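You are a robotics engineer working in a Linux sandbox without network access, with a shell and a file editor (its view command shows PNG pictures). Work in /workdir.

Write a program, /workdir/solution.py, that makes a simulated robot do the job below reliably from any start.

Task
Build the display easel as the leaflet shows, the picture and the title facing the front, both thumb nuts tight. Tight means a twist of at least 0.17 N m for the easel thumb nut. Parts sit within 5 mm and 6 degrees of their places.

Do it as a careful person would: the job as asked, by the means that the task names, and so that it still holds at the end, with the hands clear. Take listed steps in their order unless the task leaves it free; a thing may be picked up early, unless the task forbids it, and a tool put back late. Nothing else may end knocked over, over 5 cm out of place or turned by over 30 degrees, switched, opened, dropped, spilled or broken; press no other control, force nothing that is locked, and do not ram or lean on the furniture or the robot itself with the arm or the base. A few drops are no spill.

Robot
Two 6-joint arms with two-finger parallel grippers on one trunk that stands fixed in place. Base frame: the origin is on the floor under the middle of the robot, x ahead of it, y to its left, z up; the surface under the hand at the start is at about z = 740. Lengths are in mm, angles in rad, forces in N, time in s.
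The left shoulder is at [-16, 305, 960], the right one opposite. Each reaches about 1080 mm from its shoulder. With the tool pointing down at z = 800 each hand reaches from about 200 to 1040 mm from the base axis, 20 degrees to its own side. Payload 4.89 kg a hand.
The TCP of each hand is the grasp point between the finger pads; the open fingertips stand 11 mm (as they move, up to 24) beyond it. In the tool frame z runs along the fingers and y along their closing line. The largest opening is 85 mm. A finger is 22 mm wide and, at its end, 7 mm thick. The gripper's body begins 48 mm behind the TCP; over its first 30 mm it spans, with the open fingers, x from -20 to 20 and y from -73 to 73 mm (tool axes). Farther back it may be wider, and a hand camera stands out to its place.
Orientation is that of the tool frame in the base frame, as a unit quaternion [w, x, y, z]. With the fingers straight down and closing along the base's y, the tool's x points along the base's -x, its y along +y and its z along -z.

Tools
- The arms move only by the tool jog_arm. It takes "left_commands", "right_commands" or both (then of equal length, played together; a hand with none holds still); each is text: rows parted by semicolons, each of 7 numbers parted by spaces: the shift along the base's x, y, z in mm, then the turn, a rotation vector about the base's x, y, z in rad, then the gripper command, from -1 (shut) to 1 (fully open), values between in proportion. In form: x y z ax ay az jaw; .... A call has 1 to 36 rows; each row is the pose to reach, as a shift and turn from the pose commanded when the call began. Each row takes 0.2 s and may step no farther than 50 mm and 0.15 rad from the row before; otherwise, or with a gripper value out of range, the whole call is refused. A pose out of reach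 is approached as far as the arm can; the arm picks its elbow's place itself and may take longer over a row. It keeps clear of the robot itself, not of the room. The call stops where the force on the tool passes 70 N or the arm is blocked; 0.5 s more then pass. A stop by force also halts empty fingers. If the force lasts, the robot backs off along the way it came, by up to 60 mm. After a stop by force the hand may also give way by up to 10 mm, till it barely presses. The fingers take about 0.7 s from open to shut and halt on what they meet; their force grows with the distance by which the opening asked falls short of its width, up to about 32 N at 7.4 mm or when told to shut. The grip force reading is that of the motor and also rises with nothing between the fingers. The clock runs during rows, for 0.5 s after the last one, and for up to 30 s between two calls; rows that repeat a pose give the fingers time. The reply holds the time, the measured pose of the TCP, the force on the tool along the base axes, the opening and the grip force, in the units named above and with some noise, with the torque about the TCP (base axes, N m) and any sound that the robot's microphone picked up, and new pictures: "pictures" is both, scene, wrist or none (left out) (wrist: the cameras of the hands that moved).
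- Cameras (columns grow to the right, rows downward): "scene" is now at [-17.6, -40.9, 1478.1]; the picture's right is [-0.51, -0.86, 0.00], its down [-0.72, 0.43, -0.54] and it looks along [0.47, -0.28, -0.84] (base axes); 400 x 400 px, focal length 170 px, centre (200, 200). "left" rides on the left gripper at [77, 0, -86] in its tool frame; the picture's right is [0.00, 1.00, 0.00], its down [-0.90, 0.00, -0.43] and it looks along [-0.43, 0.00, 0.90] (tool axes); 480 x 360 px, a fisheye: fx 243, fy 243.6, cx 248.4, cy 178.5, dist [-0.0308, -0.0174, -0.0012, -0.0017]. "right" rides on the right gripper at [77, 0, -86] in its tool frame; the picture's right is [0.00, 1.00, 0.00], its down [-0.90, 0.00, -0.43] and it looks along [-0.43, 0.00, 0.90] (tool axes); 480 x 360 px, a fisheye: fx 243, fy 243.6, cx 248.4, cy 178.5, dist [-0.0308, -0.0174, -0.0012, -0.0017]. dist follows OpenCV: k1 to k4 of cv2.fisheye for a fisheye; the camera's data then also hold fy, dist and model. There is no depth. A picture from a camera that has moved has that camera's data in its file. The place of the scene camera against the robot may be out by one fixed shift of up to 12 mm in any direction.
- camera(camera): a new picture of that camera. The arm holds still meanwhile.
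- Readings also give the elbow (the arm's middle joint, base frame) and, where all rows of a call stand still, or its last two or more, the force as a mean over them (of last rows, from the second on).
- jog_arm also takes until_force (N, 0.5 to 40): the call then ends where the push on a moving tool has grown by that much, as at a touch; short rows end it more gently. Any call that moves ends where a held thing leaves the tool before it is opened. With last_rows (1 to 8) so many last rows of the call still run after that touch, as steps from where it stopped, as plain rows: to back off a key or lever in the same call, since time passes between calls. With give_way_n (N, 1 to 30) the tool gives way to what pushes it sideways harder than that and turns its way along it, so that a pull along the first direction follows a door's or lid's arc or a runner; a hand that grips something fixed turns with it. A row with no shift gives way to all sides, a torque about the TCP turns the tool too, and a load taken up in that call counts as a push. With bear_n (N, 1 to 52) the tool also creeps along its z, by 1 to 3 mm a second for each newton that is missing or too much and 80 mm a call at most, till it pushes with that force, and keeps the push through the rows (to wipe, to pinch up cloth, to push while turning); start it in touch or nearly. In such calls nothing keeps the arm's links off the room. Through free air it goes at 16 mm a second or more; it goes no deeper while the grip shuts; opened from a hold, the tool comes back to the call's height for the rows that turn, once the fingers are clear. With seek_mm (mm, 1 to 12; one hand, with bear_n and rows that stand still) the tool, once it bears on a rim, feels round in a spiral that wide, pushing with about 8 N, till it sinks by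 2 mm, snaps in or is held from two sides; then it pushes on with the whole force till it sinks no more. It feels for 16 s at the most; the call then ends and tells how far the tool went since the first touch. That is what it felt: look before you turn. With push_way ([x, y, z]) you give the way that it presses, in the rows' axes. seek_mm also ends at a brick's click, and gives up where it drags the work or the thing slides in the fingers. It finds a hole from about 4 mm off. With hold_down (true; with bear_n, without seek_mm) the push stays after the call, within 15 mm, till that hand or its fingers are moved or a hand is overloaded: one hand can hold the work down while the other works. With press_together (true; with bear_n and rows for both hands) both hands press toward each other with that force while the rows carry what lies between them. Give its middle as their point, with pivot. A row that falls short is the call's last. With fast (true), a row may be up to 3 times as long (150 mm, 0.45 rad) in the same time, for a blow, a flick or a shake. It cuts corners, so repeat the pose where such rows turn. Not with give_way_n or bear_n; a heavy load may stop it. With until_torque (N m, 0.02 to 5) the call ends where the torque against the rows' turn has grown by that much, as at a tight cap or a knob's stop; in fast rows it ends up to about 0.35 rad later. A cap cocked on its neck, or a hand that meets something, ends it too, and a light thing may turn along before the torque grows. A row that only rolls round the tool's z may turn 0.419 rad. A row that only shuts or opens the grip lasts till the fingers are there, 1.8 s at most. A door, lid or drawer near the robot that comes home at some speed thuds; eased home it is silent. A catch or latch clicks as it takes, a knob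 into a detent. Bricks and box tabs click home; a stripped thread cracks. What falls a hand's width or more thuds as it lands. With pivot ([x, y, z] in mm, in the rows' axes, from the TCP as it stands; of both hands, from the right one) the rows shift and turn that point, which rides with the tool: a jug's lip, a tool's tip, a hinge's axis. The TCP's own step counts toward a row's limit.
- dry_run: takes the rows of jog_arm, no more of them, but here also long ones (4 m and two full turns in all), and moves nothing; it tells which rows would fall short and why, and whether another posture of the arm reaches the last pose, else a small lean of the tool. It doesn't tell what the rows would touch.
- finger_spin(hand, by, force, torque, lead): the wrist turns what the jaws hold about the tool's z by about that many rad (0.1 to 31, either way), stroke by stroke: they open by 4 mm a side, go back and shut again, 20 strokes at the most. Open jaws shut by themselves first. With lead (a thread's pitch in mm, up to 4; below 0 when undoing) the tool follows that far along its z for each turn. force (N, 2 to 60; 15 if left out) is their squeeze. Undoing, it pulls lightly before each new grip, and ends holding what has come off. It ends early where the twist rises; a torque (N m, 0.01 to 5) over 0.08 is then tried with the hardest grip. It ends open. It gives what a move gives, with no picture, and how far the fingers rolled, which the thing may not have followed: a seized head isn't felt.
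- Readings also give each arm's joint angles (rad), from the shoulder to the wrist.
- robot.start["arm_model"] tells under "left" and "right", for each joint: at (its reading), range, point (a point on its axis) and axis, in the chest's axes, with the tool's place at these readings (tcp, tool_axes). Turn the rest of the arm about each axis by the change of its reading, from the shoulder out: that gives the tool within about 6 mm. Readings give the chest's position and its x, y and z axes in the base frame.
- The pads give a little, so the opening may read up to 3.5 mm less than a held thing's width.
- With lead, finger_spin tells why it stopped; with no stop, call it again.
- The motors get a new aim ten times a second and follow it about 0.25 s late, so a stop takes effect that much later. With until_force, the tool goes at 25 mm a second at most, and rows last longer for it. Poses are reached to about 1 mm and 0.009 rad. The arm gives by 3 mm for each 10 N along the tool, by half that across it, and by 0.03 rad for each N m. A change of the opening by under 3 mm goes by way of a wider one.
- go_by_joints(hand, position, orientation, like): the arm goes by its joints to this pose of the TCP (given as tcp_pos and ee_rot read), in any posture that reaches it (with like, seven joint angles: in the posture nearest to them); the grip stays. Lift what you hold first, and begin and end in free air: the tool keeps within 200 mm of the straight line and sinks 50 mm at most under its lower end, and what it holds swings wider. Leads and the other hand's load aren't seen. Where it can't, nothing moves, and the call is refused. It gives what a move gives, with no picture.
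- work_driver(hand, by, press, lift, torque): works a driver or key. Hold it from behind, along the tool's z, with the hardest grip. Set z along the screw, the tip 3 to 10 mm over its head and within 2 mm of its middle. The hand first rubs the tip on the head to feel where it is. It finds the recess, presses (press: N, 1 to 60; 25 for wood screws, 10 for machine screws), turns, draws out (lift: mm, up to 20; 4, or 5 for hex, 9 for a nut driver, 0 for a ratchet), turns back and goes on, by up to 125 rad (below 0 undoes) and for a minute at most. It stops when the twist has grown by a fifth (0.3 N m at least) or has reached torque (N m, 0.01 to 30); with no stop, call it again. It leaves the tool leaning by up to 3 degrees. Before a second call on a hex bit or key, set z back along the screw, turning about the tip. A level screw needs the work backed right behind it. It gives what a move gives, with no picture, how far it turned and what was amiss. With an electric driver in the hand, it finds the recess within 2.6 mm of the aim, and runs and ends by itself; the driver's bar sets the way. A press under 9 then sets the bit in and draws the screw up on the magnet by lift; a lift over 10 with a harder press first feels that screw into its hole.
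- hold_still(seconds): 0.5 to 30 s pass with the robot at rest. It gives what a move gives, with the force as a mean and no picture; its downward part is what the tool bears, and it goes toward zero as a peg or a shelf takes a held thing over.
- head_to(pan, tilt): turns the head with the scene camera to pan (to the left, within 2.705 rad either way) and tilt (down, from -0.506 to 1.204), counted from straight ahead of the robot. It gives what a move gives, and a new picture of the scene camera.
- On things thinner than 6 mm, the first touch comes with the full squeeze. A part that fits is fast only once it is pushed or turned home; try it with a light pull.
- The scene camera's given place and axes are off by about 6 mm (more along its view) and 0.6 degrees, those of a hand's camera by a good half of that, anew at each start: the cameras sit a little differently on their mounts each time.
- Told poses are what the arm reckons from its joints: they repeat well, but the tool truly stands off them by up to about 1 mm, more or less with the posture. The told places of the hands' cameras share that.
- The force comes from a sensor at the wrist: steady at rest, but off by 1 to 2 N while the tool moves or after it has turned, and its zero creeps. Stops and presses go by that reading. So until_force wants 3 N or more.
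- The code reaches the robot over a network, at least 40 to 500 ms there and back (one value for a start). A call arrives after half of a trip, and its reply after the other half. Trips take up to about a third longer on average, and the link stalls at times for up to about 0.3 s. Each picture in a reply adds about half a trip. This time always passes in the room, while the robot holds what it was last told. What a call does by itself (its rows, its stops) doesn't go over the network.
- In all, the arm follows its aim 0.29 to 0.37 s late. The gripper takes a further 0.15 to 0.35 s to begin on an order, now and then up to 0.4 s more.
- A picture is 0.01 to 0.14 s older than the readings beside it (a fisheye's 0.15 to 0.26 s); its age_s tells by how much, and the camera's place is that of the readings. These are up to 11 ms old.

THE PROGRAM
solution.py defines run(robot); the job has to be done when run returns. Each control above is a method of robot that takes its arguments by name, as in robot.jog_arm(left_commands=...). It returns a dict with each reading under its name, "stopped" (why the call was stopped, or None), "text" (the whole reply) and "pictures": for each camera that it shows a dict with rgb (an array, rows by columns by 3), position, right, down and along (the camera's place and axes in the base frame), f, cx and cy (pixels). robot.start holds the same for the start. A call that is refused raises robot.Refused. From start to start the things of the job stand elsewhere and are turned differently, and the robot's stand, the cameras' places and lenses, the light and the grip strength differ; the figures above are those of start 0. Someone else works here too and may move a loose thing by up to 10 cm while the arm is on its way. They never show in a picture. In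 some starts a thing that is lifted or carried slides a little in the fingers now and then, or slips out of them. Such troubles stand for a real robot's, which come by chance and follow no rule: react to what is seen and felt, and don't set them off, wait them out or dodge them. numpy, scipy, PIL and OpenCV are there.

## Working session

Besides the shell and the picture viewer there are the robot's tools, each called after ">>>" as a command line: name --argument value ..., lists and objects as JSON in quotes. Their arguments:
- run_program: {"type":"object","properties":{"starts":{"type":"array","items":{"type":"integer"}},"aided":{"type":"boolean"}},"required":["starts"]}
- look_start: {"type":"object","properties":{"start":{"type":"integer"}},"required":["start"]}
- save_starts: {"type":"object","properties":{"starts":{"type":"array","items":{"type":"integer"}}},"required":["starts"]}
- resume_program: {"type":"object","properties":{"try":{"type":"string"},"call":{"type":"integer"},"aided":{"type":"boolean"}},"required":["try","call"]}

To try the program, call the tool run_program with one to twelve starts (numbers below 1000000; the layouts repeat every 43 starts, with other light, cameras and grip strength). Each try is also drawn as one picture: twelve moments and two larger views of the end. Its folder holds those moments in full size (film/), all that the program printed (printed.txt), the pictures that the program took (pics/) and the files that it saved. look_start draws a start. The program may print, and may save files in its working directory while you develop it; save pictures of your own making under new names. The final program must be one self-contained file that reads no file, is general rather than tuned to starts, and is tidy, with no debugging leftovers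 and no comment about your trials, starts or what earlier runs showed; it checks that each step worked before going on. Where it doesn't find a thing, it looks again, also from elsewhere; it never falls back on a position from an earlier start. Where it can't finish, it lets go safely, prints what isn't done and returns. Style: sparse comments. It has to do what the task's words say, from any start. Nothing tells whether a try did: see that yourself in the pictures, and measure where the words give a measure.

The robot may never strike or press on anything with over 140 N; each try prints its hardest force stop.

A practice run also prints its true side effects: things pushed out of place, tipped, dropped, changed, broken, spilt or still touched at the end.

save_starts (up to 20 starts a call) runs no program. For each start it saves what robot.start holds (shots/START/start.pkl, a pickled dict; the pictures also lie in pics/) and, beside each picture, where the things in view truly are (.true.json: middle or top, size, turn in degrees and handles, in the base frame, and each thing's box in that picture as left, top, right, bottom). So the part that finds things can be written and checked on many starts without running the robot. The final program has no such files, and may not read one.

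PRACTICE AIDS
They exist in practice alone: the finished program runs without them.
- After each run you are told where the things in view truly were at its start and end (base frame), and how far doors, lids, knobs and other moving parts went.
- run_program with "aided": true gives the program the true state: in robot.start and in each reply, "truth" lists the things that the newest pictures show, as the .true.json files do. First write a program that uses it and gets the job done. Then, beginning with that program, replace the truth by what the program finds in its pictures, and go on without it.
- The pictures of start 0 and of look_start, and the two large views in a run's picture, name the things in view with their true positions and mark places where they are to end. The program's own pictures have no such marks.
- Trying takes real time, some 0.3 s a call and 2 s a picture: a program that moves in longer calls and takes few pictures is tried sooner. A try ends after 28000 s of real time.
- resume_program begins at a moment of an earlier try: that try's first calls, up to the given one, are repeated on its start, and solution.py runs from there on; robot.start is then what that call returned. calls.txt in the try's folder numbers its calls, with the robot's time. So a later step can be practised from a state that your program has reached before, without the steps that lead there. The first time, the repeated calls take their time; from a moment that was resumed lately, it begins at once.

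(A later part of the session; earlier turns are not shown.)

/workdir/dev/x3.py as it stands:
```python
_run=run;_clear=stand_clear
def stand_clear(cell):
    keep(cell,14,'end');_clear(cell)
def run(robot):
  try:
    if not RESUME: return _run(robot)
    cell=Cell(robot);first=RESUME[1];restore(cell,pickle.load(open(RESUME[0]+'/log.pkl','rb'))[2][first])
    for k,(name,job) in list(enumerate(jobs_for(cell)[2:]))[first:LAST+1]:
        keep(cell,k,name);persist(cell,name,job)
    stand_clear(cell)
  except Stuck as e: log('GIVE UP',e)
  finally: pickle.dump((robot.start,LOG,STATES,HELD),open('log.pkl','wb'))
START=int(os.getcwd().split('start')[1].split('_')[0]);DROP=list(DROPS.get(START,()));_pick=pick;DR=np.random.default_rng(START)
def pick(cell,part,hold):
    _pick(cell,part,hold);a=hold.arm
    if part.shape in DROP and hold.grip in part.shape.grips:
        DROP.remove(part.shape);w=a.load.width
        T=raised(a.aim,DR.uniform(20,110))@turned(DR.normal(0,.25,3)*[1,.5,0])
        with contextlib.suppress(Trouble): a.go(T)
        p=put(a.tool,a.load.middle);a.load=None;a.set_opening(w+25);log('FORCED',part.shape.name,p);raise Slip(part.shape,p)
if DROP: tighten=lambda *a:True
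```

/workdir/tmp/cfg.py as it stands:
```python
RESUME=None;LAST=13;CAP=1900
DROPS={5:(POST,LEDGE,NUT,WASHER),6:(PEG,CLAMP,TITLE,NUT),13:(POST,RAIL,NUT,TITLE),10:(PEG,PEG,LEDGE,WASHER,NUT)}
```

```bash
cd /workdir; cat src/i_build.py src/y_run.py
```

```text
# ---------------------------------------------------------------- building

TIGHT, TIGHT_ENOUGH = 0.245, 0.21
# Where to try a part that does not go in at once: rings round the aim, and the aim again after each.
DABS = [(0.0, 0.0)] + [(r * np.sin(a * DEG), r * np.cos(a * DEG)) for radius, first in ((1.3, 0), (2.3, 30))
                       for r, a in zip([radius] * 6 + [0], np.add(first, (0, 180, 60, 240, 120, 300, 0)))]
# The hand's camera hardly shows a post that has slid toward the fingertips.
POST_DABS = DABS[:1] + [(0.0, y) for y in (-2.2, 2.2, -4.4, -6.6)] + DABS
# Parts that stand only this much too high when they miss their seats.
LAST_DROP = {PICTURE: GROOVE_DEPTH, CLAMP: CLAMP_GROOVE_DEPTH, TITLE: RECESS_DEPTH, NUT: 3.8}
# The built part that a part has to meet, and the offset of that one which is mere play.
GUIDES = {PEG: (POST, 0.0), PICTURE: (LEDGE, 0.0), CLAMP: (PICTURE, 0.4), WASHER: (RAIL, 1.0), NUT: (WASHER, 0.3)}


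def see_seat(cell, step, arm, views):
    """Where the held part has to end, as the views show it."""
    cell.see_easel(views, arm.load)
    seat = cell.plinth.T @ step.seat
    if step.shape in GUIDES:
        shape, play = GUIDES[step.shape]
        guide = min((b for b in cell.built if b.shape is shape), key=lambda b: norm(b.middle - seat[:3, 3]))
        slack = [1, 0.2, 0, 0, 0, 0] if shape is POST else [1.5, 1.5, 0.1, 0, 0, 0 if shape is WASHER else 0.015]
        spans = {0: (1, 1)} if shape is POST else {0: (5, 1), 1: (5, 1)}
        seen = refit(guide, views, spans, slack, cell.built + [arm.load], doubt=0.15)
        offset = put(seen.T @ inv(guide.T), seat[:3, 3])[:2] - seat[:2, 3]
        log(' guide', offset @ seat[:2, :2], '%.2f %.0f' % (seen.match, seen.seen), err(cell, seen))  #D
        if seen.match > 0.5 and seen.seen > 15:
            seat[:2, 3] += unit(offset) * max(0.0, norm(offset) - play)
    return seat


def approach(cell, step, arm):
    """Brings the held part before its seat, looking from two places on the way; returns the seat."""
    def hand(gap, aside):
        return seat @ pose(aside - (step.travel + gap) * step.way) @ inv(arm.load.T)

    seat, views = cell.plinth.T @ step.seat, []
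    overhead = -arm.load.T[0, :3] * [1, 1, 0]
    looks = {WASHER: (60 * overhead, 24 * overhead), NUT: (60 * overhead, 24 * overhead), LEDGE: (-60 * Y, 0 * Y),
             PICTURE: (-50 * Y, 0 * Y), CLAMP: (-50 * Y, 0 * Y), RAIL: (-40 * Y, 0 * Y)}
    for gap, wish in zip((28, 14), looks.get(step.shape, (0 * Y, 0 * Y))):
        aside = next((a for a in (wish, wish / 2, -wish / 2)
                      if arm.clearance(lines(hand(28, a), hand(gap, a), hand(gap, 0)), arm.opening, load=arm.load) > 6), 0)
        if views and apart(arm.tool, hand(gap, aside))[1] < 0.1:
            arm.follow([hand(28, aside), hand(gap, aside)], 14, pictures="wrist")
        else:
            arm.go(hand(gap, aside), pictures="wrist")
        views.append(arm.view())
        see_load(arm, views[-1])
        seat = see_seat(cell, step, arm, views)
        if not usable(cell, step, arm):
            raise Trouble(f"the {step.name} has slid too far in the fingers")
    return seat


def feel_in(step, arm, seat):
    """Feels the held part into its seat, or a nut onto the start of its thread; tells whether it went in."""
    def hand(gap, dab=(0, 0)):
        return seat @ pose(dab @ np.array([X, np.cross(X, step.way)]) - gap * step.way) @ inv(load.T)

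    def short(held):
        return (shape.corners - put(inv(seat) @ arm.tool @ held, shape.corners)) @ step.way

    shape, load, tried, stops = step.shape, arm.load, [], []
    gap, end, drop = step.travel + 4, THREAD * (shape is NUT), LAST_DROP.get(shape, 0)
    beyond, leeway = (1.3, 3) if shape is PEG else (5, 1.9 if drop else 8)
    dabs, caught = list({PEG: DABS[:3], POST: POST_DABS}.get(shape, DABS)), False
    while dabs:
        dab = dabs.pop(0)
        arm.follow([hand(gap, dab)], 8)
        arm.settle(hand(gap, dab))
        miss = seat[:3, :3].T @ (arm.tool[:3, 3] - hand(gap, dab)[:3, 3])  #D
        way = short(load.taken if drop else load.T).mean() - end + beyond
        arm.reach(way * seat[:3, :3] @ step.way, 5, 1.0, pictures="wrist")
        tried.append(put(inv(seat) @ arm.tool, load.T[:3, 3])[:2])
        first = short(load.taken).mean() - end  #D
        if drop and shape is not NUT and 1 < short(load.taken).mean() < 15:
            rubs = 2.2 * np.sin(np.r_[0, np.linspace(0, 2 * np.pi, 21), 0, 0])[:, None] * seat[:3, 0]
            arm.jog(pose(rubs) @ arm.aim, bear_n=5, push_way=[0, 0, -1], pictures="wrist")
        if shape not in (WASHER, NUT):
            see_load(arm, arm.view())
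        stop = short(load.taken if drop else load.T).mean() - end
        log(' dab', np.array(dab), 'miss', miss[:2], 'stop %.1f %.1f' % (first, stop), (inv(seat) @ arm.tool @ arm.load.T)[:3, 3], bool(arm.cell.reading['stopped']), err(arm.cell, Body(step.shape, seat)))  #D
        # A part that has slid down in the fingers stops early, but still lower than it did on the rim.
        if -4 < stop < leeway or (stop < 10 and any(0.7 * drop < s - stop < 1.4 * drop for s in stops)):
            return True
        stops.append(short(load.taken).mean() - end)
        if shape is POST and not caught and max(stops) - min(stops) > 2:
            caught, dabs = True, list(tried[np.argmin(stops)] + np.array(DABS))
        proud = short(load.T).max()
        gap = proud + 5 if step.travel > 40 else max(step.travel, proud) + 4
        arm.follow([hand(proud, dab), hand(gap, dab)], 8)
        if stop < 0:
            load.tries += 1
            break
    arm.follow([hand(gap), hand(step.travel + 28)], 10)
    return False


def usable(cell, step, arm):
    """Whether the part can be put in as it now sits in the fingers."""
    load = arm.load
    if load.shape is not step.shape or load.grip not in step.shape.grips:
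        return False
    shift, turn = apart(inv(load.T), load.grip.T)
    if shift < 2 and turn < 0.02:
        return True
    hand = hand_balls(load.width + 16)
    rooms = []
    for grip in (load.grip.T, inv(load.T)):
        poses = lines(*(cell.plinth.T @ pose(-gap * step.way) @ step.seat @ grip for gap in (step.travel + 28, 0)))
        rooms.append(gap_to(cell.built, put(poses, hand[:, :3]), hand[:, 3]))
    log(' usable? %.1f %.1f' % (shift, turn / DEG), np.array(rooms))  #D
    return (shift < 12 and turn < 0.3 and rooms[1] > min(rooms[0] - 2, 2)
            and stroke_room(arm, step, cell.plinth.T, inv(load.T), load.width) > 1)


def try_twist(arm):
    """Grips the nut and turns it on by small steps; returns the most twist that it bore with the hand at rest."""
    def moment(poses):
        return arm.jog(poses)[arm.name + "_moment"][2]

    unloaded, twist = np.mean([moment([arm.aim]) for _ in range(3)]), 0.0
    arm.set_opening(0)
    for _ in range(22):
        twist = max(twist, moment(arm.aim @ turned(np.outer([0.01, 0.02, 0.02], Z))) - unloaded)
        log('  tw %.2f' % (arm.cell.reading[arm.name + '_moment'][2] - unloaded))  #D
        if twist > TIGHT:
            break
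    arm.set_opening(38)
    log('  tw zero%.2f' % (arm.cell.reading[arm.name + '_moment'][2] - unloaded))  #D
    return twist


def start_thread(arm):
    arm.jog(arm.aim @ turned(np.linspace(0, 1.2, 11)[:, None] * Z), bear_n=6)


def reach_round(cell, step, T):
    """Sets the nearest hand, open, round the step's part, which is in the easel at T; returns its arm and grip."""
    arm, grip, _ = min(seatings(cell, step, cell.plinth.T), default=(None,) * 3,
                       key=lambda s: np.dot(apart(s[0].tool, T @ s[1].T), (0.1, 1)) + s[2])
    if arm is None:
        raise Trouble(f"no arm reaches the {step.name}")
    cell.see_easel([arm.look_from(raised(T @ grip.T, 40), grip.width + 20)])
    arm.follow([raised(T @ grip.T, 22)], 12)
    if arm.reach(-22 * Z, 6) > 2.5:
        arm.follow([raised(T @ grip.T, 40)], 12)
        raise Trouble(f"the fingers met something on the way to the {step.name}")
    return arm, grip


def tighten(cell, step):
    """Runs the nut down with the post held upright, and proves that it is tight."""
    def spin(by, **options):
        reply = cell.call("finger_spin", hand=arm.name, by=by, force=20, lead=PITCH * np.sign(by), **options)
        note(arm, 'spun')  #D
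        step.rolled += np.sign(by) * abs(reply["fingers rolled"])
        arm.aim = arm.tool
        arm.set_opening(38)
        arm.follow([home @ grip.T], 33)
        if "nothing" in (reply["stopped"] or ""):
            step.placed, step.rolled = False, 0.0
            raise Slip(cell.built.pop().shape, home[:3, 3])
        return reply["stopped"]

    home = raised(cell.plinth.T @ step.seat, 2)
    arm, grip = reach_round(cell, step, raised(home, 3 * (step.rolled < 8)))
    try:
        if cell.troubles:
            arm.set_opening(0)
            start_thread(arm)
        for _ in range(6):
            resists = spin(12, torque=TIGHT)
            if resists and step.rolled < 8:
                spin(-step.rolled - 2)
                raise Trouble(f"the {step.name} binds at the start of its thread")
            if resists and step.rolled > 4 * THREAD / PITCH:
                twist = try_twist(arm)
                log(' twist %.3f' % twist)  #D
                print(f"{step.name}: bears a twist of {twist:.2f} N m")
                if twist > (TIGHT_ENOUGH if cell.troubles else TIGHT):
                    return True
                break
        raise Trouble(f"the {step.name} does not get tight")
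    finally:
        let_go(arm, 44, step.way_out)


def square_up(cell, step):
    """The posts have play: brings the head rail over its place; tells whether it is there."""
    if cell.site is None:
        cell.find_easel()
    views = [cell.look_at(put(cell.plinth.T @ step.seat, x * X), (220, 280, 340), (25, 35, 15), cell.plinth.T)
             for x in (50, -50)]
    cell.see_easel(views)
    seat = cell.plinth.T @ step.seat
    rail = refit(Body(RAIL, seat), views, {0: (7, 1), 1: (7, 1), 5: (3 * DEG, DEG)}, [2, 2, 0.3, 0, 0, 0.03],
                 [b for b in cell.built if b.shape is not RAIL], doubt=0.02)
    off = norm(put(rail.T, [SPAN * X, -SPAN * X]) - put(seat, [SPAN * X, -SPAN * X])).max()
    log(' square %.1f' % off, (inv(seat) @ rail.T)[:3, 3], '%.1f %.2f' % (heading(inv(seat) @ rail.T) / DEG, rail.match), err(cell, Body(RAIL, seat)))  #D
    if rail.match > 0.5 and off < min(2.2 + 0.6 * cell.troubles, 4.5):
        return True
    arm, grip = reach_round(cell, step, rail.T)
    arm.set_opening(0)
    arm.follow([seat @ grip.T], 1)
    let_go(arm, 44, step.way_out)
    raise Trouble(f"it stood {off:.1f} mm off its place")


def inspect(cell, step, views):
    """The step's part as the views show it at its seat, or None; and whether it is home."""
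    shape, axis = step.shape, int(abs(step.way).argmax())
    seat = cell.plinth.T @ step.seat @ pose(THREAD * (shape is NUT) * Z)
    swing = min(0.03, 4 / shape.length)
    slack = [1.5, 1.5, 1.5, swing, swing, 0 if shape in (WASHER, NUT) else swing]
    spans = {0: (4.5, 1.5), 1: (4.5, 1.5), 4: (swing, swing), axis: (12, 1.5)}
    seen = refit(Body(shape, seat), views, spans, slack, cell.built, pose(shape.middle), 0.12)
    out = put(inv(seat) @ seen.T, shape.corners) - shape.corners
    log(' seen #%d' % len(LOG), out.mean(0), rotvec(inv(seat) @ seen.T) / DEG, 'max %.1f %.2f %.0f' % (max(-out @ step.way), seen.match, seen.seen), err(cell, Body(shape, seat)))  #D
    if seen.match < 0.45 or min(out @ step.way) > 4 or (HUES[shape] is BRASS and not has_hue(seen, views[-1])):
        return None, False
    return seen, max(-out @ step.way) < 2.8 and norm(out.mean(0)) < 7 and apart(seen.T, seat)[1] < 5 * DEG


def check(cell, step, arm, load):
    """Checks the part that was let go. One that sits wrongly is taken out again."""
    seat, views = cell.plinth.T @ step.seat, [arm.view()]
    for sides in ((0,), (-0.6, 0.6)):
        for side in sides:
            with contextlib.suppress(Trouble):
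                views.append(cell.look_at(put(seat, step.shape.middle), (200, 260, 320), (50, 40, 30, 15),
                                          seat @ turned(side * Z)))
        try:
            cell.see_easel(views)
        except Trouble:
            cell.find_easel()
        part, home = inspect(cell, step, views)
        if home:
            return
    if part is None:
        raise Slip(step.shape, seat[:3, 3])
    grip, way_out = load.grip, seat[:3, :3] @ step.way_out
    arm.go(pose(way_out) @ part.T @ grip.T, grip.width + 16)
    grasp(cell, part, Hold(arm, grip, grip.T, grip.width + 16, 0), way_out)
    arm.load.source = load.source
    arm.follow([pose(seat[:3, :3] @ step.way * -(step.travel + 28)) @ arm.aim], 8)
    raise Trouble(f"the {step.name} did not sit right")


def put_in(cell, step, arm):
    load = arm.load
    load.tries += 1
    seat = approach(cell, step, arm)
    try:
        if not feel_in(step, arm, seat):
            cell.site = None
            load.tries += apart(load.T, load.taken)[0] > 2
            raise Trouble(f"the {step.name} does not go home")
        if step.shape is NUT:
            upright = cell.plinth.T @ step.seat @ inv(load.T)
            arm.follow([pose((upright[:3, 3] - arm.aim[:3, 3]) * [1, 1, 0]) @ arm.aim], 3)
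            start_thread(arm)
    except Slip as slip:
        print(f"{step.name}: {slip}")
        log('SLIP at seat')  #D
    let_go(arm, load.grip.width + 16, seat[:3, :3] @ step.way_out, pictures="wrist")
    check(cell, step, arm, load)
    cell.built.append(Body(step.shape, cell.plinth.T @ step.seat))
    step.placed, cell.troubles = True, 0


def fetch(cell, step):
    """Takes up a part for the step, or does what has to be done before that is possible."""
    parts = [b for b in cell.loose if b.shape is step.shape]
    if not parts:
        cell.survey()
        if not any(b.shape is step.shape for b in cell.loose):
            cell.fallen.add(step.shape)
            raise Trouble(f"the {step.shape.name} is not to be seen")
        return
    seats = list(seatings(cell, step, cell.plinth.T))
    if not seats:
        raise Trouble(f"no arm reaches the place of the {step.name}")
    options = [(hold, part) for part in parts for hold in direct_holds(part, part.T, seats)
               if not next_tops(part.shape, part.T)]
    if options:
        hold, part = min(options, key=lambda o: o[0].cost)
        return pick(cell, part, hold)
    for part in parts:
        if not next_tops(part.shape, part.T):
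            if rearrange(cell, part, lambda T: any(direct_holds(part, T, seats, 9))):
                return
        elif turn_over(cell, part):
            return
    cell.survey()
    raise Trouble(f"there is no way to take hold of the {step.shape.name}")


def advance(cell, step):
    """Does the next thing that the step needs; tells whether the step is done."""
    if cell.site is None:
        cell.find_easel()
    if step.placed:
        return step.shape is not NUT or tighten(cell, step)
    arm = next((a for a in cell.arms if a.load), None)
    if arm is None:
        fetch(cell, step)
    elif arm.load.tries > 1 or not usable(cell, step, arm):
        put_back(cell, arm)
    else:
        put_in(cell, step, arm)
    return False


def place_plinth(cell, steps):
    """Works toward a plinth that faces the robot, with every step within reach; tells whether it does."""
    def suits(T, skew):
        return T[:3, 1] @ cell.table.T[:3, 1] > np.cos(skew * DEG) and all(
            any(grip.cost < SPARE for _, grip, _ in seatings(cell, step, T)) for step in steps)

    for arm in (a for a in cell.arms if a.load):
        put_back(cell, arm)
    if not cell.built:
        cell.survey()
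        return False
    confirm(cell, cell.plinth, cell.look_at(cell.plinth.middle - 60 * cell.table.T[:3, 1], (210, 260, 320)))
    if suits(cell.plinth.T, 28):
        cell.site = cell.plinth.T
        return True
    rearrange(cell, cell.plinth, lambda T: all(suits(T @ pose(shift), 22) for shift in (3 * (X + Y), -3 * (X + Y))))
    return False


def bring_forward(cell, steps):
    """Brings out a small part that the easel would shut in behind it; tells whether there was none."""
    def shut_in(T):
        x, y, _ = put(inv(cell.plinth.T), T[:3, 3])
        return y > 0 and abs(x) < PLINTH.high[0] + 15

    for arm in (a for a in cell.arms if a.load):
        put_back(cell, arm)
    for part in (b for b in cell.loose if b.shape.length < 70 and shut_in(b.T)):
        seats = list(seatings(cell, next(s for s in steps if s.shape is part.shape), cell.plinth.T))
        if rearrange(cell, part, lambda T: not shut_in(T) and (next_tops(part.shape, T) or any(direct_holds(part, T, seats, 9)))):
            return False
    return True

# ---------------------------------------------------------------- the job

def persist(cell, name, attempt):
    """Repeats the attempt till it reports success, looking round again after what goes wrong."""
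    last, cell.troubles = None, 0
    for _ in range(60):
        try:
            trouble, last = last, None
            if isinstance(trouble, Slip):
                cell.fallen.add(trouble.shape)
                cell.site = None
                cell.survey(trouble.point)
            elif trouble and cell.troubles % 3 == 0:
                cell.survey()
            if attempt():
                return
        except Trouble as trouble:
            print(f"{name}: {trouble}")
            log('TROUBLE', trouble, '#%d' % len(LOG))  #D
            last, cell.troubles = trouble, cell.troubles + 1
            if cell.troubles > 11:
                break
    raise Stuck(f"the {name} could not be put in its place")


def stand_clear(cell):
    for arm in cell.arms * 3:
        with contextlib.suppress(Trouble):
            if arm.load:
                put_back(cell, arm)
    for arm in cell.arms * 2:
        with contextlib.suppress(Trouble):
            if cell.table and apart(arm.tool, arm.rest)[0] > 20:
                arm.park()


def jobs_for(cell):
    steps = leaflet_steps()
    rail = next(step for step in steps if step.shape is RAIL)
    jobs = [(step.name, partial(advance, cell, step)) for step in steps]
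    jobs.insert(-1, ("top of the frame", partial(square_up, cell, rail)))
    return [("plinth", partial(place_plinth, cell, steps)), ("small parts", partial(bring_forward, cell, steps))] + jobs


def run(robot):
    cell = Cell(robot)
    jobs = jobs_for(cell)
    try:
        cell.get_bearings()
        while jobs:
            keep(cell, 14 - len(jobs), jobs[0][0])  #D
            persist(cell, *jobs[0])
            jobs.pop(0)
        print("The easel is built.")
    except Exception as reason:
        import traceback; log(traceback.format_exc()[-1500:])  #D
        print(f"Stopped: {reason}. Not done: {', '.join(name for name, _ in jobs)}.")
        log('GIVE UP', reason)  #D
    stand_clear(cell)
```

```bash
cd /workdir; dev/build.sh dev/hook.py tmp/cfg.py dev/x3.py; python3 -m pyflakes solution.py 2>/dev/null | head; renice 19 -p $(pgrep -f fake2) >/dev/null; cat src/f_cell.py
```

```text
2200 solution.py

# ---------------------------------------------------------------- the workplace

ROOM = Shape("wall and bench", 1).box((388, -2000, -740), (900, 2000, 2000)).box((-900, 295, -740), (900, 1500, 215))
ROOM.box((-100, 340, 0), (900, 1500, 420))
TRUNK = Shape("robot's trunk", 1).box((-135, -570, 0), (162, 570, 800)).box((-150, -60, 0), (-40, 60, 1650))
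TRUNK.box((-150, -100, 1400), (30, 100, 1650))


class Cell:
    """The robot, and what is known of the things round it."""

    def __init__(self, robot):
        self.robot, self.reading = robot, robot.start
        self.arms = [Arm(self, "right"), Arm(self, "left")]
        self.fixed, self.loose, self.built = [], [], []
        self.table = self.leaflet = self.plinth = self.site = None
        self.fallen, self.surveys, self.troubles = set(), 0, 0
        self.chance = np.random.default_rng(0)

    @property
    def obstacles(self):
        return self.fixed + self.loose + self.built

    @property
    def held(self):
        return [arm.load for arm in self.arms if arm.load]

    def call(self, name, **arguments):
        try:
            self.reading = getattr(self.robot, name)(**arguments)
        except self.robot.Refused as refusal:
            raise Trouble(f"{name} was refused: {refusal}")
        return self.reading

    def under(self, part):
        """What the part rests on."""
        foot = put(part.T, part.shape.corners)[:, 2].min()
        below = np.array([[*part.middle[:2], foot - 2]])
        return [self.table] + [b for b in self.loose + self.built if b is not part and gap_to([b], below, 0) < 0]

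    def furnish(self, table, leaflet):
        self.table, self.leaflet = table, leaflet
        self.fixed = [table, leaflet, Body(ROOM, table.T), Body(TRUNK, np.eye(4))]

    def get_bearings(self):
        views = [View(self.reading["pictures"]["scene"], Camera(np.eye(4)))] + [arm.view() for arm in self.arms]
        for view in views[1:]:
            calibrate(view.camera, [view])
        table = find_table(views)
        self.furnish(table, find_leaflet(table, views))
        self.loose = [Body(Shape("anything", 1).box((-390, -300, 0), (390, 300, 120)), table.T)]
        views = views[1:] + self.overview()
        for arm in self.arms:
            calibrate(arm.camera, [v for v in views if v.camera is arm.camera])
        slack = [10, 10, 0, 0, 0, 0.05]
        search(table, views, {0: (24, 3), 1: (9, 3), 5: (DEG, DEG / 2)}, slack, [self.leaflet])
        self.furnish(table, fit(self.leaflet, views, slack, pivot=turned(-LEAFLET_LEAN * X)))
        self.take_stock(views)
        true_up(views, [b for b in self.loose + self.built if b.shape is not STAND], self.loose + self.built)
        self.take_stock(views)

    def look_at(self, point, distances, leans=(0, 15, 30), front=None):
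        """A picture of the point, as nearly from the first distance and lean as an arm can take it."""
        options = []
        front = heading(self.table.T if front is None else front) / DEG - 90
        for arm, far, lean, side in itertools.product(self.arms, distances, leans, (0, 30, -30, 60, -60, 90, -90)):
            T = pose(point) @ hand_turn(front + side, lean) @ pose(-MOUNT[:3, 3] - far * Z)
            cost = apart(arm.tool, T)[0] / 5 + abs(side) + 4 * abs(lean - leans[0]) + abs(far - distances[0])
            options.append((cost + 150 * bool(arm.load), arm, T))
        for _, arm, T in sorted(options, key=lambda o: o[0]):
            if arm.clearance(T, WIDE, load=arm.load) > 15 and arm.route(arm.tool, T, arm.opening, arm.load) is not None:
                return arm.look_from(T, None if arm.load else WIDE)
        raise Trouble("no arm can look there")

    def overview(self):
        spots = (220, -50), (220, -230), (-20, -230), (-20, -50), (-250, -50), (-250, -230)
        self.surveys += 1
        shift = (0, 0, 0) if self.surveys % 2 else (25, 70, -40)
        views = []
        for x, y in spots:
            with contextlib.suppress(Trouble):
                views.append(self.look_at(put(self.table.T, np.add((x, y, 0), shift)), (320, 380, 440)))
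        return views

    def survey(self, *points):
        """Looks over the table anew, also at these points, and closely at parts that may have tumbled."""
        def look(point, *how):
            with contextlib.suppress(Trouble):
                views.append(self.look_at(point, *how))

        views = []
        for point in points:
            look([*point[:2], TABLE_HEIGHT], (320, 380, 440))
        views += self.overview()
        self.take_stock(views)
        if self.plinth and any(self.missing(shape) for shape in self.fallen):
            for x in (170, 0, -170):
                look(put(self.plinth.T, (x, 70, 0)), (360, 420, 480, 540))
            self.take_stock(views)
        for part, side in itertools.product([b for b in self.loose if b.shape in self.fallen], (-0.8, 0.8)):
            near = 170 + part.shape.length / 3
            look(part.middle, (near, near + 50, near + 110, near + 200), (35, 25, 10), self.table.T @ turned(side * Z))
        if self.fallen:
            self.take_stock(views)

    def missing(self, shape):
        return KIT[shape] - sum(b.shape is shape for b in self.loose + self.built + self.held)

    def take_stock(self, views):
        """Finds every part that is neither built in nor held."""
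        if len(self.built) < 2:
            self.built = find(PLINTH, 1, views, self.table, [self.leaflet]) or self.built
            self.plinth = self.built[0] if self.built else None
        self.loose = [b for b in self.loose if b.shape is STAND]
        for shape in KIT:
            known = [self.leaflet] + self.built + self.held
            known += [b for b in self.loose if b.shape is not STAND or shape is not PICTURE]
            if self.missing(shape):
                for part in find(shape, self.missing(shape), views, self.table, known, self.plinth, shape in self.fallen):
                    self.add(part)
                    if shape in self.fallen: log('fallen', shape.name, part.middle, part.T[2, :3], '%.2f' % part.quality, err(self, part))  #D
        log('stock', stock(self))  #D

    def add(self, part):
        if part.shape is PICTURE and part.T[2, 2] > 0.9 and 3 < part.T[2, 3] - TABLE_HEIGHT < 10:
            self.loose = [b for b in self.loose if b.shape is not STAND] + [Body(STAND, levelled(PICTURE, part.T))]
        self.loose.append(part)

    def shift_easel(self, T):
        change = T @ inv(self.plinth.T)
        for body in self.built:
            body.T = change @ body.T

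    def see_easel(self, views, load=None):
        """Moves all that is built to where the views show the plinth."""
        others = self.built[1:] + self.loose + ([load] if load else [])
        slack = [1.5, 1.5, 0.1, 0, 0, 0.005]
        seen = refit(Body(PLINTH, self.site), views, {0: (6, 2), 1: (6, 2)}, slack, others)
        if seen.match < 0.8 and seen.seen > 120:
            seen = refit(seen, views, {0: (30, 2), 1: (30, 2), 5: (4 * DEG, DEG)}, slack, others, doubt=0.12)
        log(' plinth', (inv(self.site) @ seen.T)[:3, 3], '%.2f %.2f %.0f' % (heading(inv(self.site) @ seen.T) / DEG, seen.match, seen.seen), err(self, seen))  #D
        if seen.seen > 40 and (seen.match < 0.4 or apart(seen.T, self.site)[0] > 4.5):
            self.site = None
            raise Trouble("the plinth is not where it was")
        if seen.seen > 40:
            self.shift_easel(seen.T)

    def find_easel(self):
        """Measures where the plinth stands from two sides."""
        views = [self.look_at(put(self.plinth.T, (x, 0, 30)), (300, 360, 420), (30, 15, 40, 0)) for x in (70, -70)]
        others = self.built[1:] + self.loose
        seen = refit(self.plinth, views, {0: (34, 2), 1: (34, 2), 5: (8 * DEG, DEG)}, [3, 3, 0, 0, 0, 0.03], others)
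        if seen.match < 0.5:
            seen = next(iter(find(PLINTH, 1, views, self.table, [self.leaflet])), None)
            if seen is None:
                raise Trouble("the plinth is not to be seen")
        log('site %.2f %.0f' % (seen.match, seen.seen), err(self, seen))  #D
        self.shift_easel(seen.T)
        self.site = seen.Tbash: renice: command not found
```

>>> run_program --starts '[30,9,41,5,6,13,10]' --aided true

```text
start 30: the program ran to its end; ended at 1306 s after 389 calls; force stops 0; side effects: none; picture: runs/023_start30/film.png
truly, at the start (base frame, mm): weighted easel plinth middle [573.0, -304.0, 755.0], turned -91.0 degrees; easel post middle [494.0, -152.0, 748.0], turned -94.0 degrees; tusk peg middle [656.0, -210.0, 745.0], turned -180.0 degrees; thick washer middle [389.0, -52.0, 743.0], turned -77.0 degrees; easel post middle [550.0, -74.0, 748.0], turned -88.0 degrees; tusk peg middle [352.0, -236.0, 745.0], turned 97.0 degrees; thick washer middle [404.0, -205.0, 743.0], turned 94.0 degrees; wide picture ledge middle [554.0, -493.0, 748.0], turned 2.0 degrees; display picture middle [627.0, 9.0, 796.0], turned 8.0 degrees; clamp bar middle [547.0, -562.0, 748.0], turned -7.0 degrees; head rail middle [610.0, -632.0, 746.0], turned -6.0 degrees; sloped title block middle [472.0, -227.0, 750.0], turned -61.0 degrees; easel thumb nut middle [367.0, -346.0, 747.0], turned -39.0 degrees; easel thumb nut middle [418.0, -360.0, 747.0], turned 52.0 degrees; grooved picture block middle [627.0, 9.0, 749.0], turned 8.0 degrees; easel leaflet middle [788.0, -293.0, 873.0], turned -88.0 degrees
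truly, at the end (base frame, mm): weighted easel plinth middle [573.0, -304.0, 755.0], turned -91.0 degrees; easel post middle [582.0, -392.0, 864.0], turned -92.0 degrees; tusk peg middle [579.0, -393.0, 797.0], turned -91.0 degrees; thick washer middle [583.0, -217.0, 970.0], turned -112.0 degrees; easel post middle [584.0, -217.0, 864.0], turned -93.0 degrees; tusk peg middle [580.0, -217.0, 797.0], turned -91.0 degrees; wide picture ledge middle [583.0, -304.0, 810.0], turned -91.0 degrees; display picture middle [582.0, -304.0, 862.0], turned -90.0 degrees; clamp bar middle [583.0, -305.0, 914.0], turned -91.0 degrees; head rail middle [582.0, -304.0, 961.0], turned -90.0 degrees; sloped title block middle [538.0, -304.0, 776.0], turned -91.0 degrees; easel thumb nut middle [584.0, -217.0, 980.0], turned -67.0 degrees; easel thumb nut middle [582.0, -392.0, 980.0], turned 19.0 degrees
small parts: the fingers missed the post
left post: the fingers missed the post
ledge: the ledge has slid too far in the fingers
picture: the picture slipped out of the fingers
right thumb nut: bears a twist of 0.26 N m
left thumb nut: bears a twist of 0.27 N m
top of the frame: it stood 2.4 mm off its place
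The easel is built.

start 9: the program ran to its end; ended at 1275 s after 385 calls; force stops 0; side effects: none; picture: runs/023_start9/film.png
truly, at the start (base frame, mm): weighted easel plinth middle [689.0, 139.0, 755.0], turned -43.0 degrees; easel post middle [528.0, 239.0, 748.0], turned -51.0 degrees; tusk peg middle [341.0, 192.0, 745.0], turned 171.0 degrees; thick washer middle [677.0, 22.0, 743.0], turned -129.0 degrees; easel post middle [503.0, 289.0, 748.0], turned -44.0 degrees; tusk peg middle [553.0, 41.0, 745.0], turned 67.0 degrees; thick washer middle [631.0, -91.0, 743.0], turned -96.0 degrees; wide picture ledge middle [771.0, -7.0, 748.0], turned 45.0 degrees; display picture middle [415.0, 332.0, 796.0], turned 7.0 degrees; clamp bar middle [762.0, -141.0, 748.0], turned 45.0 degrees; head rail middle [927.0, -54.0, 746.0], turned 43.0 degrees; sloped title block middle [525.0, 122.0, 750.0], turned -59.0 degrees; easel thumb nut middle [616.0, 20.0, 747.0], turned 118.0 degrees; easel thumb nut middle [660.0, -26.0, 747.0], turned 158.0 degrees; easel leaflet middle [845.0, 261.0, 873.0], turned -42.0 degrees; press-on hanger middle [1043.0, 478.0, 949.0], turned -135.0 degrees
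truly, at the end (base frame, mm): weighted easel plinth middle [689.0, 139.0, 755.0], turned -43.0 degrees; easel post middle [760.0, 86.0, 864.0], turned -45.0 degrees; tusk peg middle [629.0, 203.0, 797.0], turned -43.0 degrees; thick washer middle [631.0, 205.0, 970.0], turned -126.0 degrees; easel post middle [631.0, 206.0, 864.0], turned -45.0 degrees; tusk peg middle [757.0, 83.0, 797.0], turned -43.0 degrees; thick washer middle [759.0, 87.0, 970.0], turned -4.0 degrees; wide picture ledge middle [695.0, 146.0, 810.0], turned -43.0 degrees; display picture middle [695.0, 146.0, 862.0], turned -43.0 degrees; clamp bar middle [695.0, 146.0, 914.0], turned -43.0 degrees; head rail middle [694.0, 146.0, 961.0], turned -43.0 degrees; sloped title block middle [664.0, 112.0, 776.0], turned -43.0 degrees; easel thumb nut middle [631.0, 206.0, 980.0], turned 121.0 degrees; easel thumb nut middle [760.0, 86.0, 980.0], turned -178.0 degrees
clamp bar: the fingers missed the clamp bar
clamp bar: the clamp bar is not as it was
right thumb nut: bears a twist of 0.25 N m
left thumb nut: bears a twist of 0.28 N m
top of the frame: it stood 2.6 mm off its place
The easel is built.

start 41: the program ran to its end; ended at 1248 s after 362 calls; force stops 0; side effects: none; picture: runs/023_start41/film.png
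truly, at the start (base frame, mm): weighted easel plinth middle [661.0, 127.0, 755.0], turned -40.0 degrees; easel post middle [503.0, 197.0, 748.0], turned -44.0 degrees; tusk peg middle [460.0, 78.0, 745.0], turned -112.0 degrees; thick washer middle [616.0, -128.0, 743.0], turned -178.0 degrees; easel post middle [489.0, 264.0, 748.0], turned -50.0 degrees; tusk peg middle [488.0, -26.0, 745.0], turned 18.0 degrees; thick washer middle [728.0, 207.0, 743.0], turned 28.0 degrees; wide picture ledge middle [749.0, -22.0, 748.0], turned 41.0 degrees; display picture middle [491.0, 408.0, 796.0], turned 66.0 degrees; clamp bar middle [839.0, -31.0, 748.0], turned 45.0 degrees; head rail middle [921.0, -60.0, 746.0], turned 42.0 degrees; sloped title block middle [530.0, 90.0, 750.0], turned -55.0 degrees; easel thumb nut middle [565.0, -35.0, 747.0], turned 80.0 degrees; easel thumb nut middle [644.0, 5.0, 747.0], turned 62.0 degrees; easel leaflet middle [824.0, 308.0, 873.0], turned -45.0 degrees; grooved picture block middle [491.0, 408.0, 749.0], turned 66.0 degrees
truly, at the end (base frame, mm): weighted easel plinth middle [685.0, 123.0, 755.0], turned -41.0 degrees; easel post middle [757.0, 73.0, 864.0], turned -43.0 degrees; tusk peg middle [755.0, 70.0, 797.0], turned -42.0 degrees; thick washer middle [757.0, 74.0, 970.0], turned -82.0 degrees; easel post middle [625.0, 188.0, 864.0], turned -43.0 degrees; tusk peg middle [623.0, 185.0, 797.0], turned -40.0 degrees; thick washer middle [624.0, 187.0, 970.0], turned 60.0 degrees; wide picture ledge middle [691.0, 130.0, 810.0], turned 139.0 degrees; display picture middle [691.0, 130.0, 862.0], turned -41.0 degrees; clamp bar middle [691.0, 130.0, 914.0], turned -41.0 degrees; head rail middle [690.0, 130.0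, 961.0], turned -40.0 degrees; sloped title block middle [661.0, 96.0, 776.0], turned -41.0 degrees; easel thumb nut middle [757.0, 73.0, 980.0], turned 150.0 degrees; easel thumb nut middle [625.0, 188.0, 980.0], turned 63.0 degrees
small parts: the fingers met something on the way to the washer
small parts: the fingers met something on the way to the washer
right post: the plinth is not where it was
right thumb nut: bears a twist of 0.25 N m
left thumb nut: bears a twist of 0.31 N m
The easel is built.

start 5: the program ran to its end; ended at 1142 s after 395 calls; force stops 0; side effects: none; picture: runs/023_start5/film.png
truly, at the start (base frame, mm): weighted easel plinth middle [630.0, 82.0, 755.0], turned -40.0 degrees; easel post middle [509.0, 182.0, 748.0], turned -45.0 degrees; tusk peg middle [529.0, -123.0, 745.0], turned 94.0 degrees; thick washer middle [412.0, 70.0, 743.0], turned 113.0 degrees; easel post middle [476.0, 211.0, 748.0], turned -48.0 degrees; tusk peg middle [352.0, 99.0, 745.0], turned 45.0 degrees; thick washer middle [623.0, 225.0, 743.0], turned -114.0 degrees; wide picture ledge middle [775.0, -75.0, 748.0], turned 43.0 degrees; display picture middle [438.0, 275.0, 796.0], turned 40.0 degrees; clamp bar middle [709.0, -243.0, 748.0], turned -52.0 degrees; head rail middle [874.0, -138.0, 746.0], turned 38.0 degrees; sloped title block middle [580.0, -16.0, 750.0], turned -31.0 degrees; easel thumb nut middle [591.0, -143.0, 747.0], turned -10.0 degrees; easel thumb nut middle [640.0, -82.0, 747.0], turned 118.0 degrees; grooved picture block middle [438.0, 275.0, 749.0], turned 40.0 degrees; easel leaflet middle [804.0, 238.0, 873.0], turned -42.0 degrees
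truly, at the end (base frame, mm): weighted easel plinth middle [630.0, 79.0, 755.0], turned -42.0 degrees; easel post middle [702.0, 28.0, 864.0], turned -43.0 degrees; tusk peg middle [569.0, 142.0, 797.0], turned -41.0 degrees; thick washer middle [703.0, 28.0, 970.0], turned 163.0 degrees; easel post middle [571.0, 145.0, 864.0], turned -43.0 degrees; tusk peg middle [700.0, 25.0, 797.0], turned -41.0 degrees; thick washer middle [572.0, 145.0, 970.0], turned -80.0 degrees; wide picture ledge middle [637.0, 87.0, 810.0], turned -42.0 degrees; display picture middle [636.0, 87.0, 862.0], turned -42.0 degrees; clamp bar middle [637.0, 86.0, 914.0], turned -42.0 degrees; head rail middle [636.0, 87.0, 961.0], turned -42.0 degrees; sloped title block middle [606.0, 52.0, 776.0], turned -42.0 degrees; easel thumb nut middle [571.0, 145.0, 986.0], turned -88.0 degrees; easel thumb nut middle [702.0, 28.0, 986.0], turned 47.0 degrees
right post: the post slipped out of the fingers
right post: the post slipped out of the fingers
ledge: the ledge slipped out of the fingers
right washer: the washer slipped out of the fingers
right thumb nut: the thumb nut slipped out of the fingers
left thumb nut: the thumb nut slipped out of the fingers
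top of the frame: it stood 2.5 mm off its place
The easel is built.

start 6: the program ran to its end; ended at 1398 s after 428 calls; force stops 0; side effects: none; picture: runs/023_start6/film.png
truly, at the start (base frame, mm): weighted easel plinth middle [544.0, -362.0, 755.0], turned -90.0 degrees; easel post middle [493.0, -198.0, 748.0], turned -89.0 degrees; tusk peg middle [346.0, -325.0, 745.0], turned 109.0 degrees; thick washer middle [333.0, -475.0, 743.0], turned -92.0 degrees; easel post middle [404.0, -157.0, 748.0], turned -89.0 degrees; tusk peg middle [335.0, -222.0, 745.0], turned 151.0 degrees; thick washer middle [329.0, -382.0, 743.0], turned 172.0 degrees; wide picture ledge middle [492.0, -530.0, 748.0], turned -2.0 degrees; display picture middle [571.0, -66.0, 796.0], turned -15.0 degrees; clamp bar middle [439.0, -607.0, 748.0], turned -173.0 degrees; head rail middle [419.0, -693.0, 746.0], turned 175.0 degrees; sloped title block middle [392.0, -397.0, 750.0], turned -102.0 degrees; easel thumb nut middle [329.0, -432.0, 747.0], turned 81.0 degrees; easel thumb nut middle [439.0, -351.0, 747.0], turned 113.0 degrees; grooved picture block middle [571.0, -66.0, 749.0], turned -15.0 degrees; easel leaflet middle [749.0, -329.0, 873.0], turned -91.0 degrees
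truly, at the end (base frame, mm): weighted easel plinth middle [544.0, -362.0, 755.0], turned -90.0 degrees; easel post middle [554.0, -450.0, 864.0], turned -91.0 degrees; tusk peg middle [551.0, -451.0, 797.0], turned -89.0 degrees; thick washer middle [554.0, -450.0, 970.0], turned -65.0 degrees; easel post middle [553.0, -274.0, 864.0], turned -91.0 degrees; thick washer middle [553.0, -275.0, 970.0], turned 172.0 degrees; wide picture ledge middle [554.0, -362.0, 810.0], turned 90.0 degrees; display picture middle [553.0, -361.0, 862.0], turned -90.0 degrees; clamp bar middle [554.0, -362.0, 914.0], turned -90.0 degrees; head rail middle [554.0, -361.0, 961.0], turned 90.0 degrees; sloped title block middle [507.0, -362.0, 776.0], turned -90.0 degrees; easel thumb nut middle [554.0, -450.0, 986.0], turned -17.0 degrees; easel thumb nut middle [553.0, -275.0, 986.0], turned 74.0 degrees
right peg: the peg slipped out of the fingers
left peg: the fingers missed the peg
left peg: the peg is not as it was
clamp bar: the clamp bar slipped out of the fingers
right thumb nut: the thumb nut slipped out of the fingers
title block: the title block slipped out of the fingers
The easel is built.

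start 13: the program ran to its end; ended at 1135 s after 390 calls; force stops 0; side effects: none; picture: runs/023_start13/film.png
truly, at the start (base frame, mm): weighted easel plinth middle [643.0, -440.0, 755.0], turned 92.0 degrees; easel post middle [576.0, -249.0, 748.0], turned -92.0 degrees; tusk peg middle [508.0, -362.0, 745.0], turned 47.0 degrees; thick washer middle [414.0, -357.0, 743.0], turned -93.0 degrees; easel post middle [559.0, -185.0, 748.0], turned -97.0 degrees; tusk peg middle [436.0, -612.0, 745.0], turned -53.0 degrees; thick washer middle [444.0, -464.0, 743.0], turned 1.0 degrees; wide picture ledge middle [602.0, -613.0, 748.0], turned 1.0 degrees; display picture middle [462.0, -114.0, 796.0], turned -8.0 degrees; clamp bar middle [590.0, -671.0, 748.0], turned 0.0 degrees; head rail middle [534.0, -753.0, 746.0], turned 2.0 degrees; sloped title block middle [521.0, -442.0, 750.0], turned -59.0 degrees; easel thumb nut middle [385.0, -457.0, 747.0], turned 107.0 degrees; easel thumb nut middle [522.0, -541.0, 747.0], turned 0.0 degrees; grooved picture block middle [462.0, -114.0, 749.0], turned -8.0 degrees
truly, at the end (base frame, mm): weighted easel plinth middle [640.0, -439.0, 755.0], turned -106.0 degrees; easel post middle [674.0, -357.0, 864.0], turned -107.0 degrees; tusk peg middle [671.0, -356.0, 797.0], turned -106.0 degrees; thick washer middle [674.0, -357.0, 970.0], turned -110.0 degrees; easel post middle [626.0, -526.0, 864.0], turned -107.0 degrees; tusk peg middle [622.0, -525.0, 797.0], turned -106.0 degrees; thick washer middle [626.0, -526.0, 970.0], turned 8.0 degrees; wide picture ledge middle [651.0, -442.0, 810.0], turned 74.0 degrees; display picture middle [651.0, -442.0, 862.0], turned -106.0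 degrees; clamp bar middle [651.0, -442.0, 914.0], turned 74.0 degrees; head rail middle [651.0, -442.0, 961.0], turned 74.0 degrees; sloped title block middle [606.0, -429.0, 776.0], turned -106.0 degrees; easel thumb nut middle [626.0, -526.0, 986.0], turned 142.0 degrees; easel thumb nut middle [674.0, -357.0, 986.0], turned -152.0 degrees
right post: the post slipped out of the fingers
head rail: the head rail slipped out of the fingers
right thumb nut: the thumb nut slipped out of the fingers
left thumb nut: the thumb nut slipped out of the fingers
left thumb nut: stopped in row 3 (right hand): the held thing left the tool; the commanded pose is now the measured one
left thumb nut: the thumb nut is not as it was
title block: the title block slipped out of the fingers
The easel is built.

start 10: the program ran to its end; ended at 1340 s after 322 calls; force stops 0; side effects: de key0 on the floor; picture: runs/023_start10/film.png
truly, at the start (base frame, mm): weighted easel plinth middle [683.0, 64.0, 755.0], turned -39.0 degrees; easel post middle [519.0, 154.0, 748.0], turned -45.0 degrees; tusk peg middle [310.0, 116.0, 745.0], turned 145.0 degrees; thick washer middle [420.0, 130.0, 743.0], turned 174.0 degrees; easel post middle [535.0, 241.0, 748.0], turned -44.0 degrees; tusk peg middle [544.0, 68.0, 745.0], turned 56.0 degrees; thick washer middle [425.0, -7.0, 743.0], turned -31.0 degrees; wide picture ledge middle [771.0, -81.0, 748.0], turned 43.0 degrees; display picture middle [473.0, 319.0, 796.0], turned 30.0 degrees; clamp bar middle [813.0, -129.0, 748.0], turned 48.0 degrees; head rail middle [938.0, -129.0, 746.0], turned 47.0 degrees; sloped title block middle [522.0, 24.0, 750.0], turned -54.0 degrees; easel thumb nut middle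 [541.0, -130.0, 747.0], turned 135.0 degrees; easel thumb nut middle [613.0, -35.0, 747.0], turned 56.0 degrees; grooved picture block middle [473.0, 319.0, 749.0], turned 30.0 degrees; easel leaflet middle [850.0, 200.0, 873.0], turned -45.0 degrees
truly, at the end (base frame, mm): weighted easel plinth middle [683.0, 64.0, 755.0], turned -39.0 degrees; easel post middle [758.0, 17.0, 864.0], turned -39.0 degrees; tusk peg middle [182.0, 364.0, 5.0], turned 5.0 degrees; thick washer middle [420.0, 130.0, 743.0], turned 174.0 degrees; easel post middle [620.0, 127.0, 864.0], turned -39.0 degrees; tusk peg middle [756.0, 14.0, 797.0], turned -39.0 degrees; thick washer middle [425.0, -7.0, 743.0], turned -31.0 degrees; wide picture ledge middle [771.0, -81.0, 748.0], turned 43.0 degrees; display picture middle [473.0, 319.0, 796.0], turned 30.0 degrees; clamp bar middle [813.0, -129.0, 748.0], turned 48.0 degrees; head rail middle [938.0, -129.0, 746.0], turned 47.0 degrees; sloped title block middle [522.0, 24.0, 750.0], turned -54.0 degrees; easel thumb nut middle [541.0, -130.0, 747.0], turned 135.0 degrees; easel thumb nut middle [613.0, -35.0, 747.0], turned 56.0 degrees
right peg: the peg slipped out of the fingers
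right peg: the peg slipped out of the fingers
right peg: the peg is not as it was
right peg: the peg is not as it was
left peg: there is no way to take hold of the peg
left peg: there is no way to take hold of the peg
left peg: there is no way to take hold of the peg
left peg: there is no way to take hold of the peg
left peg: the peg is not to be seen
left peg: the peg is not to be seen
left peg: the peg is not to be seen
left peg: the peg is not to be seen
left peg: the peg is not to be seen
left peg: the peg is not to be seen
left peg: there is no way to take hold of the peg
left peg: the peg is not to be seen
Stopped: the left peg could not be put in its place. Not done: left peg, ledge, picture, clamp bar, head rail, right washer, left washer, right thumb nut, left thumb nut, top of the frame, title block.
```

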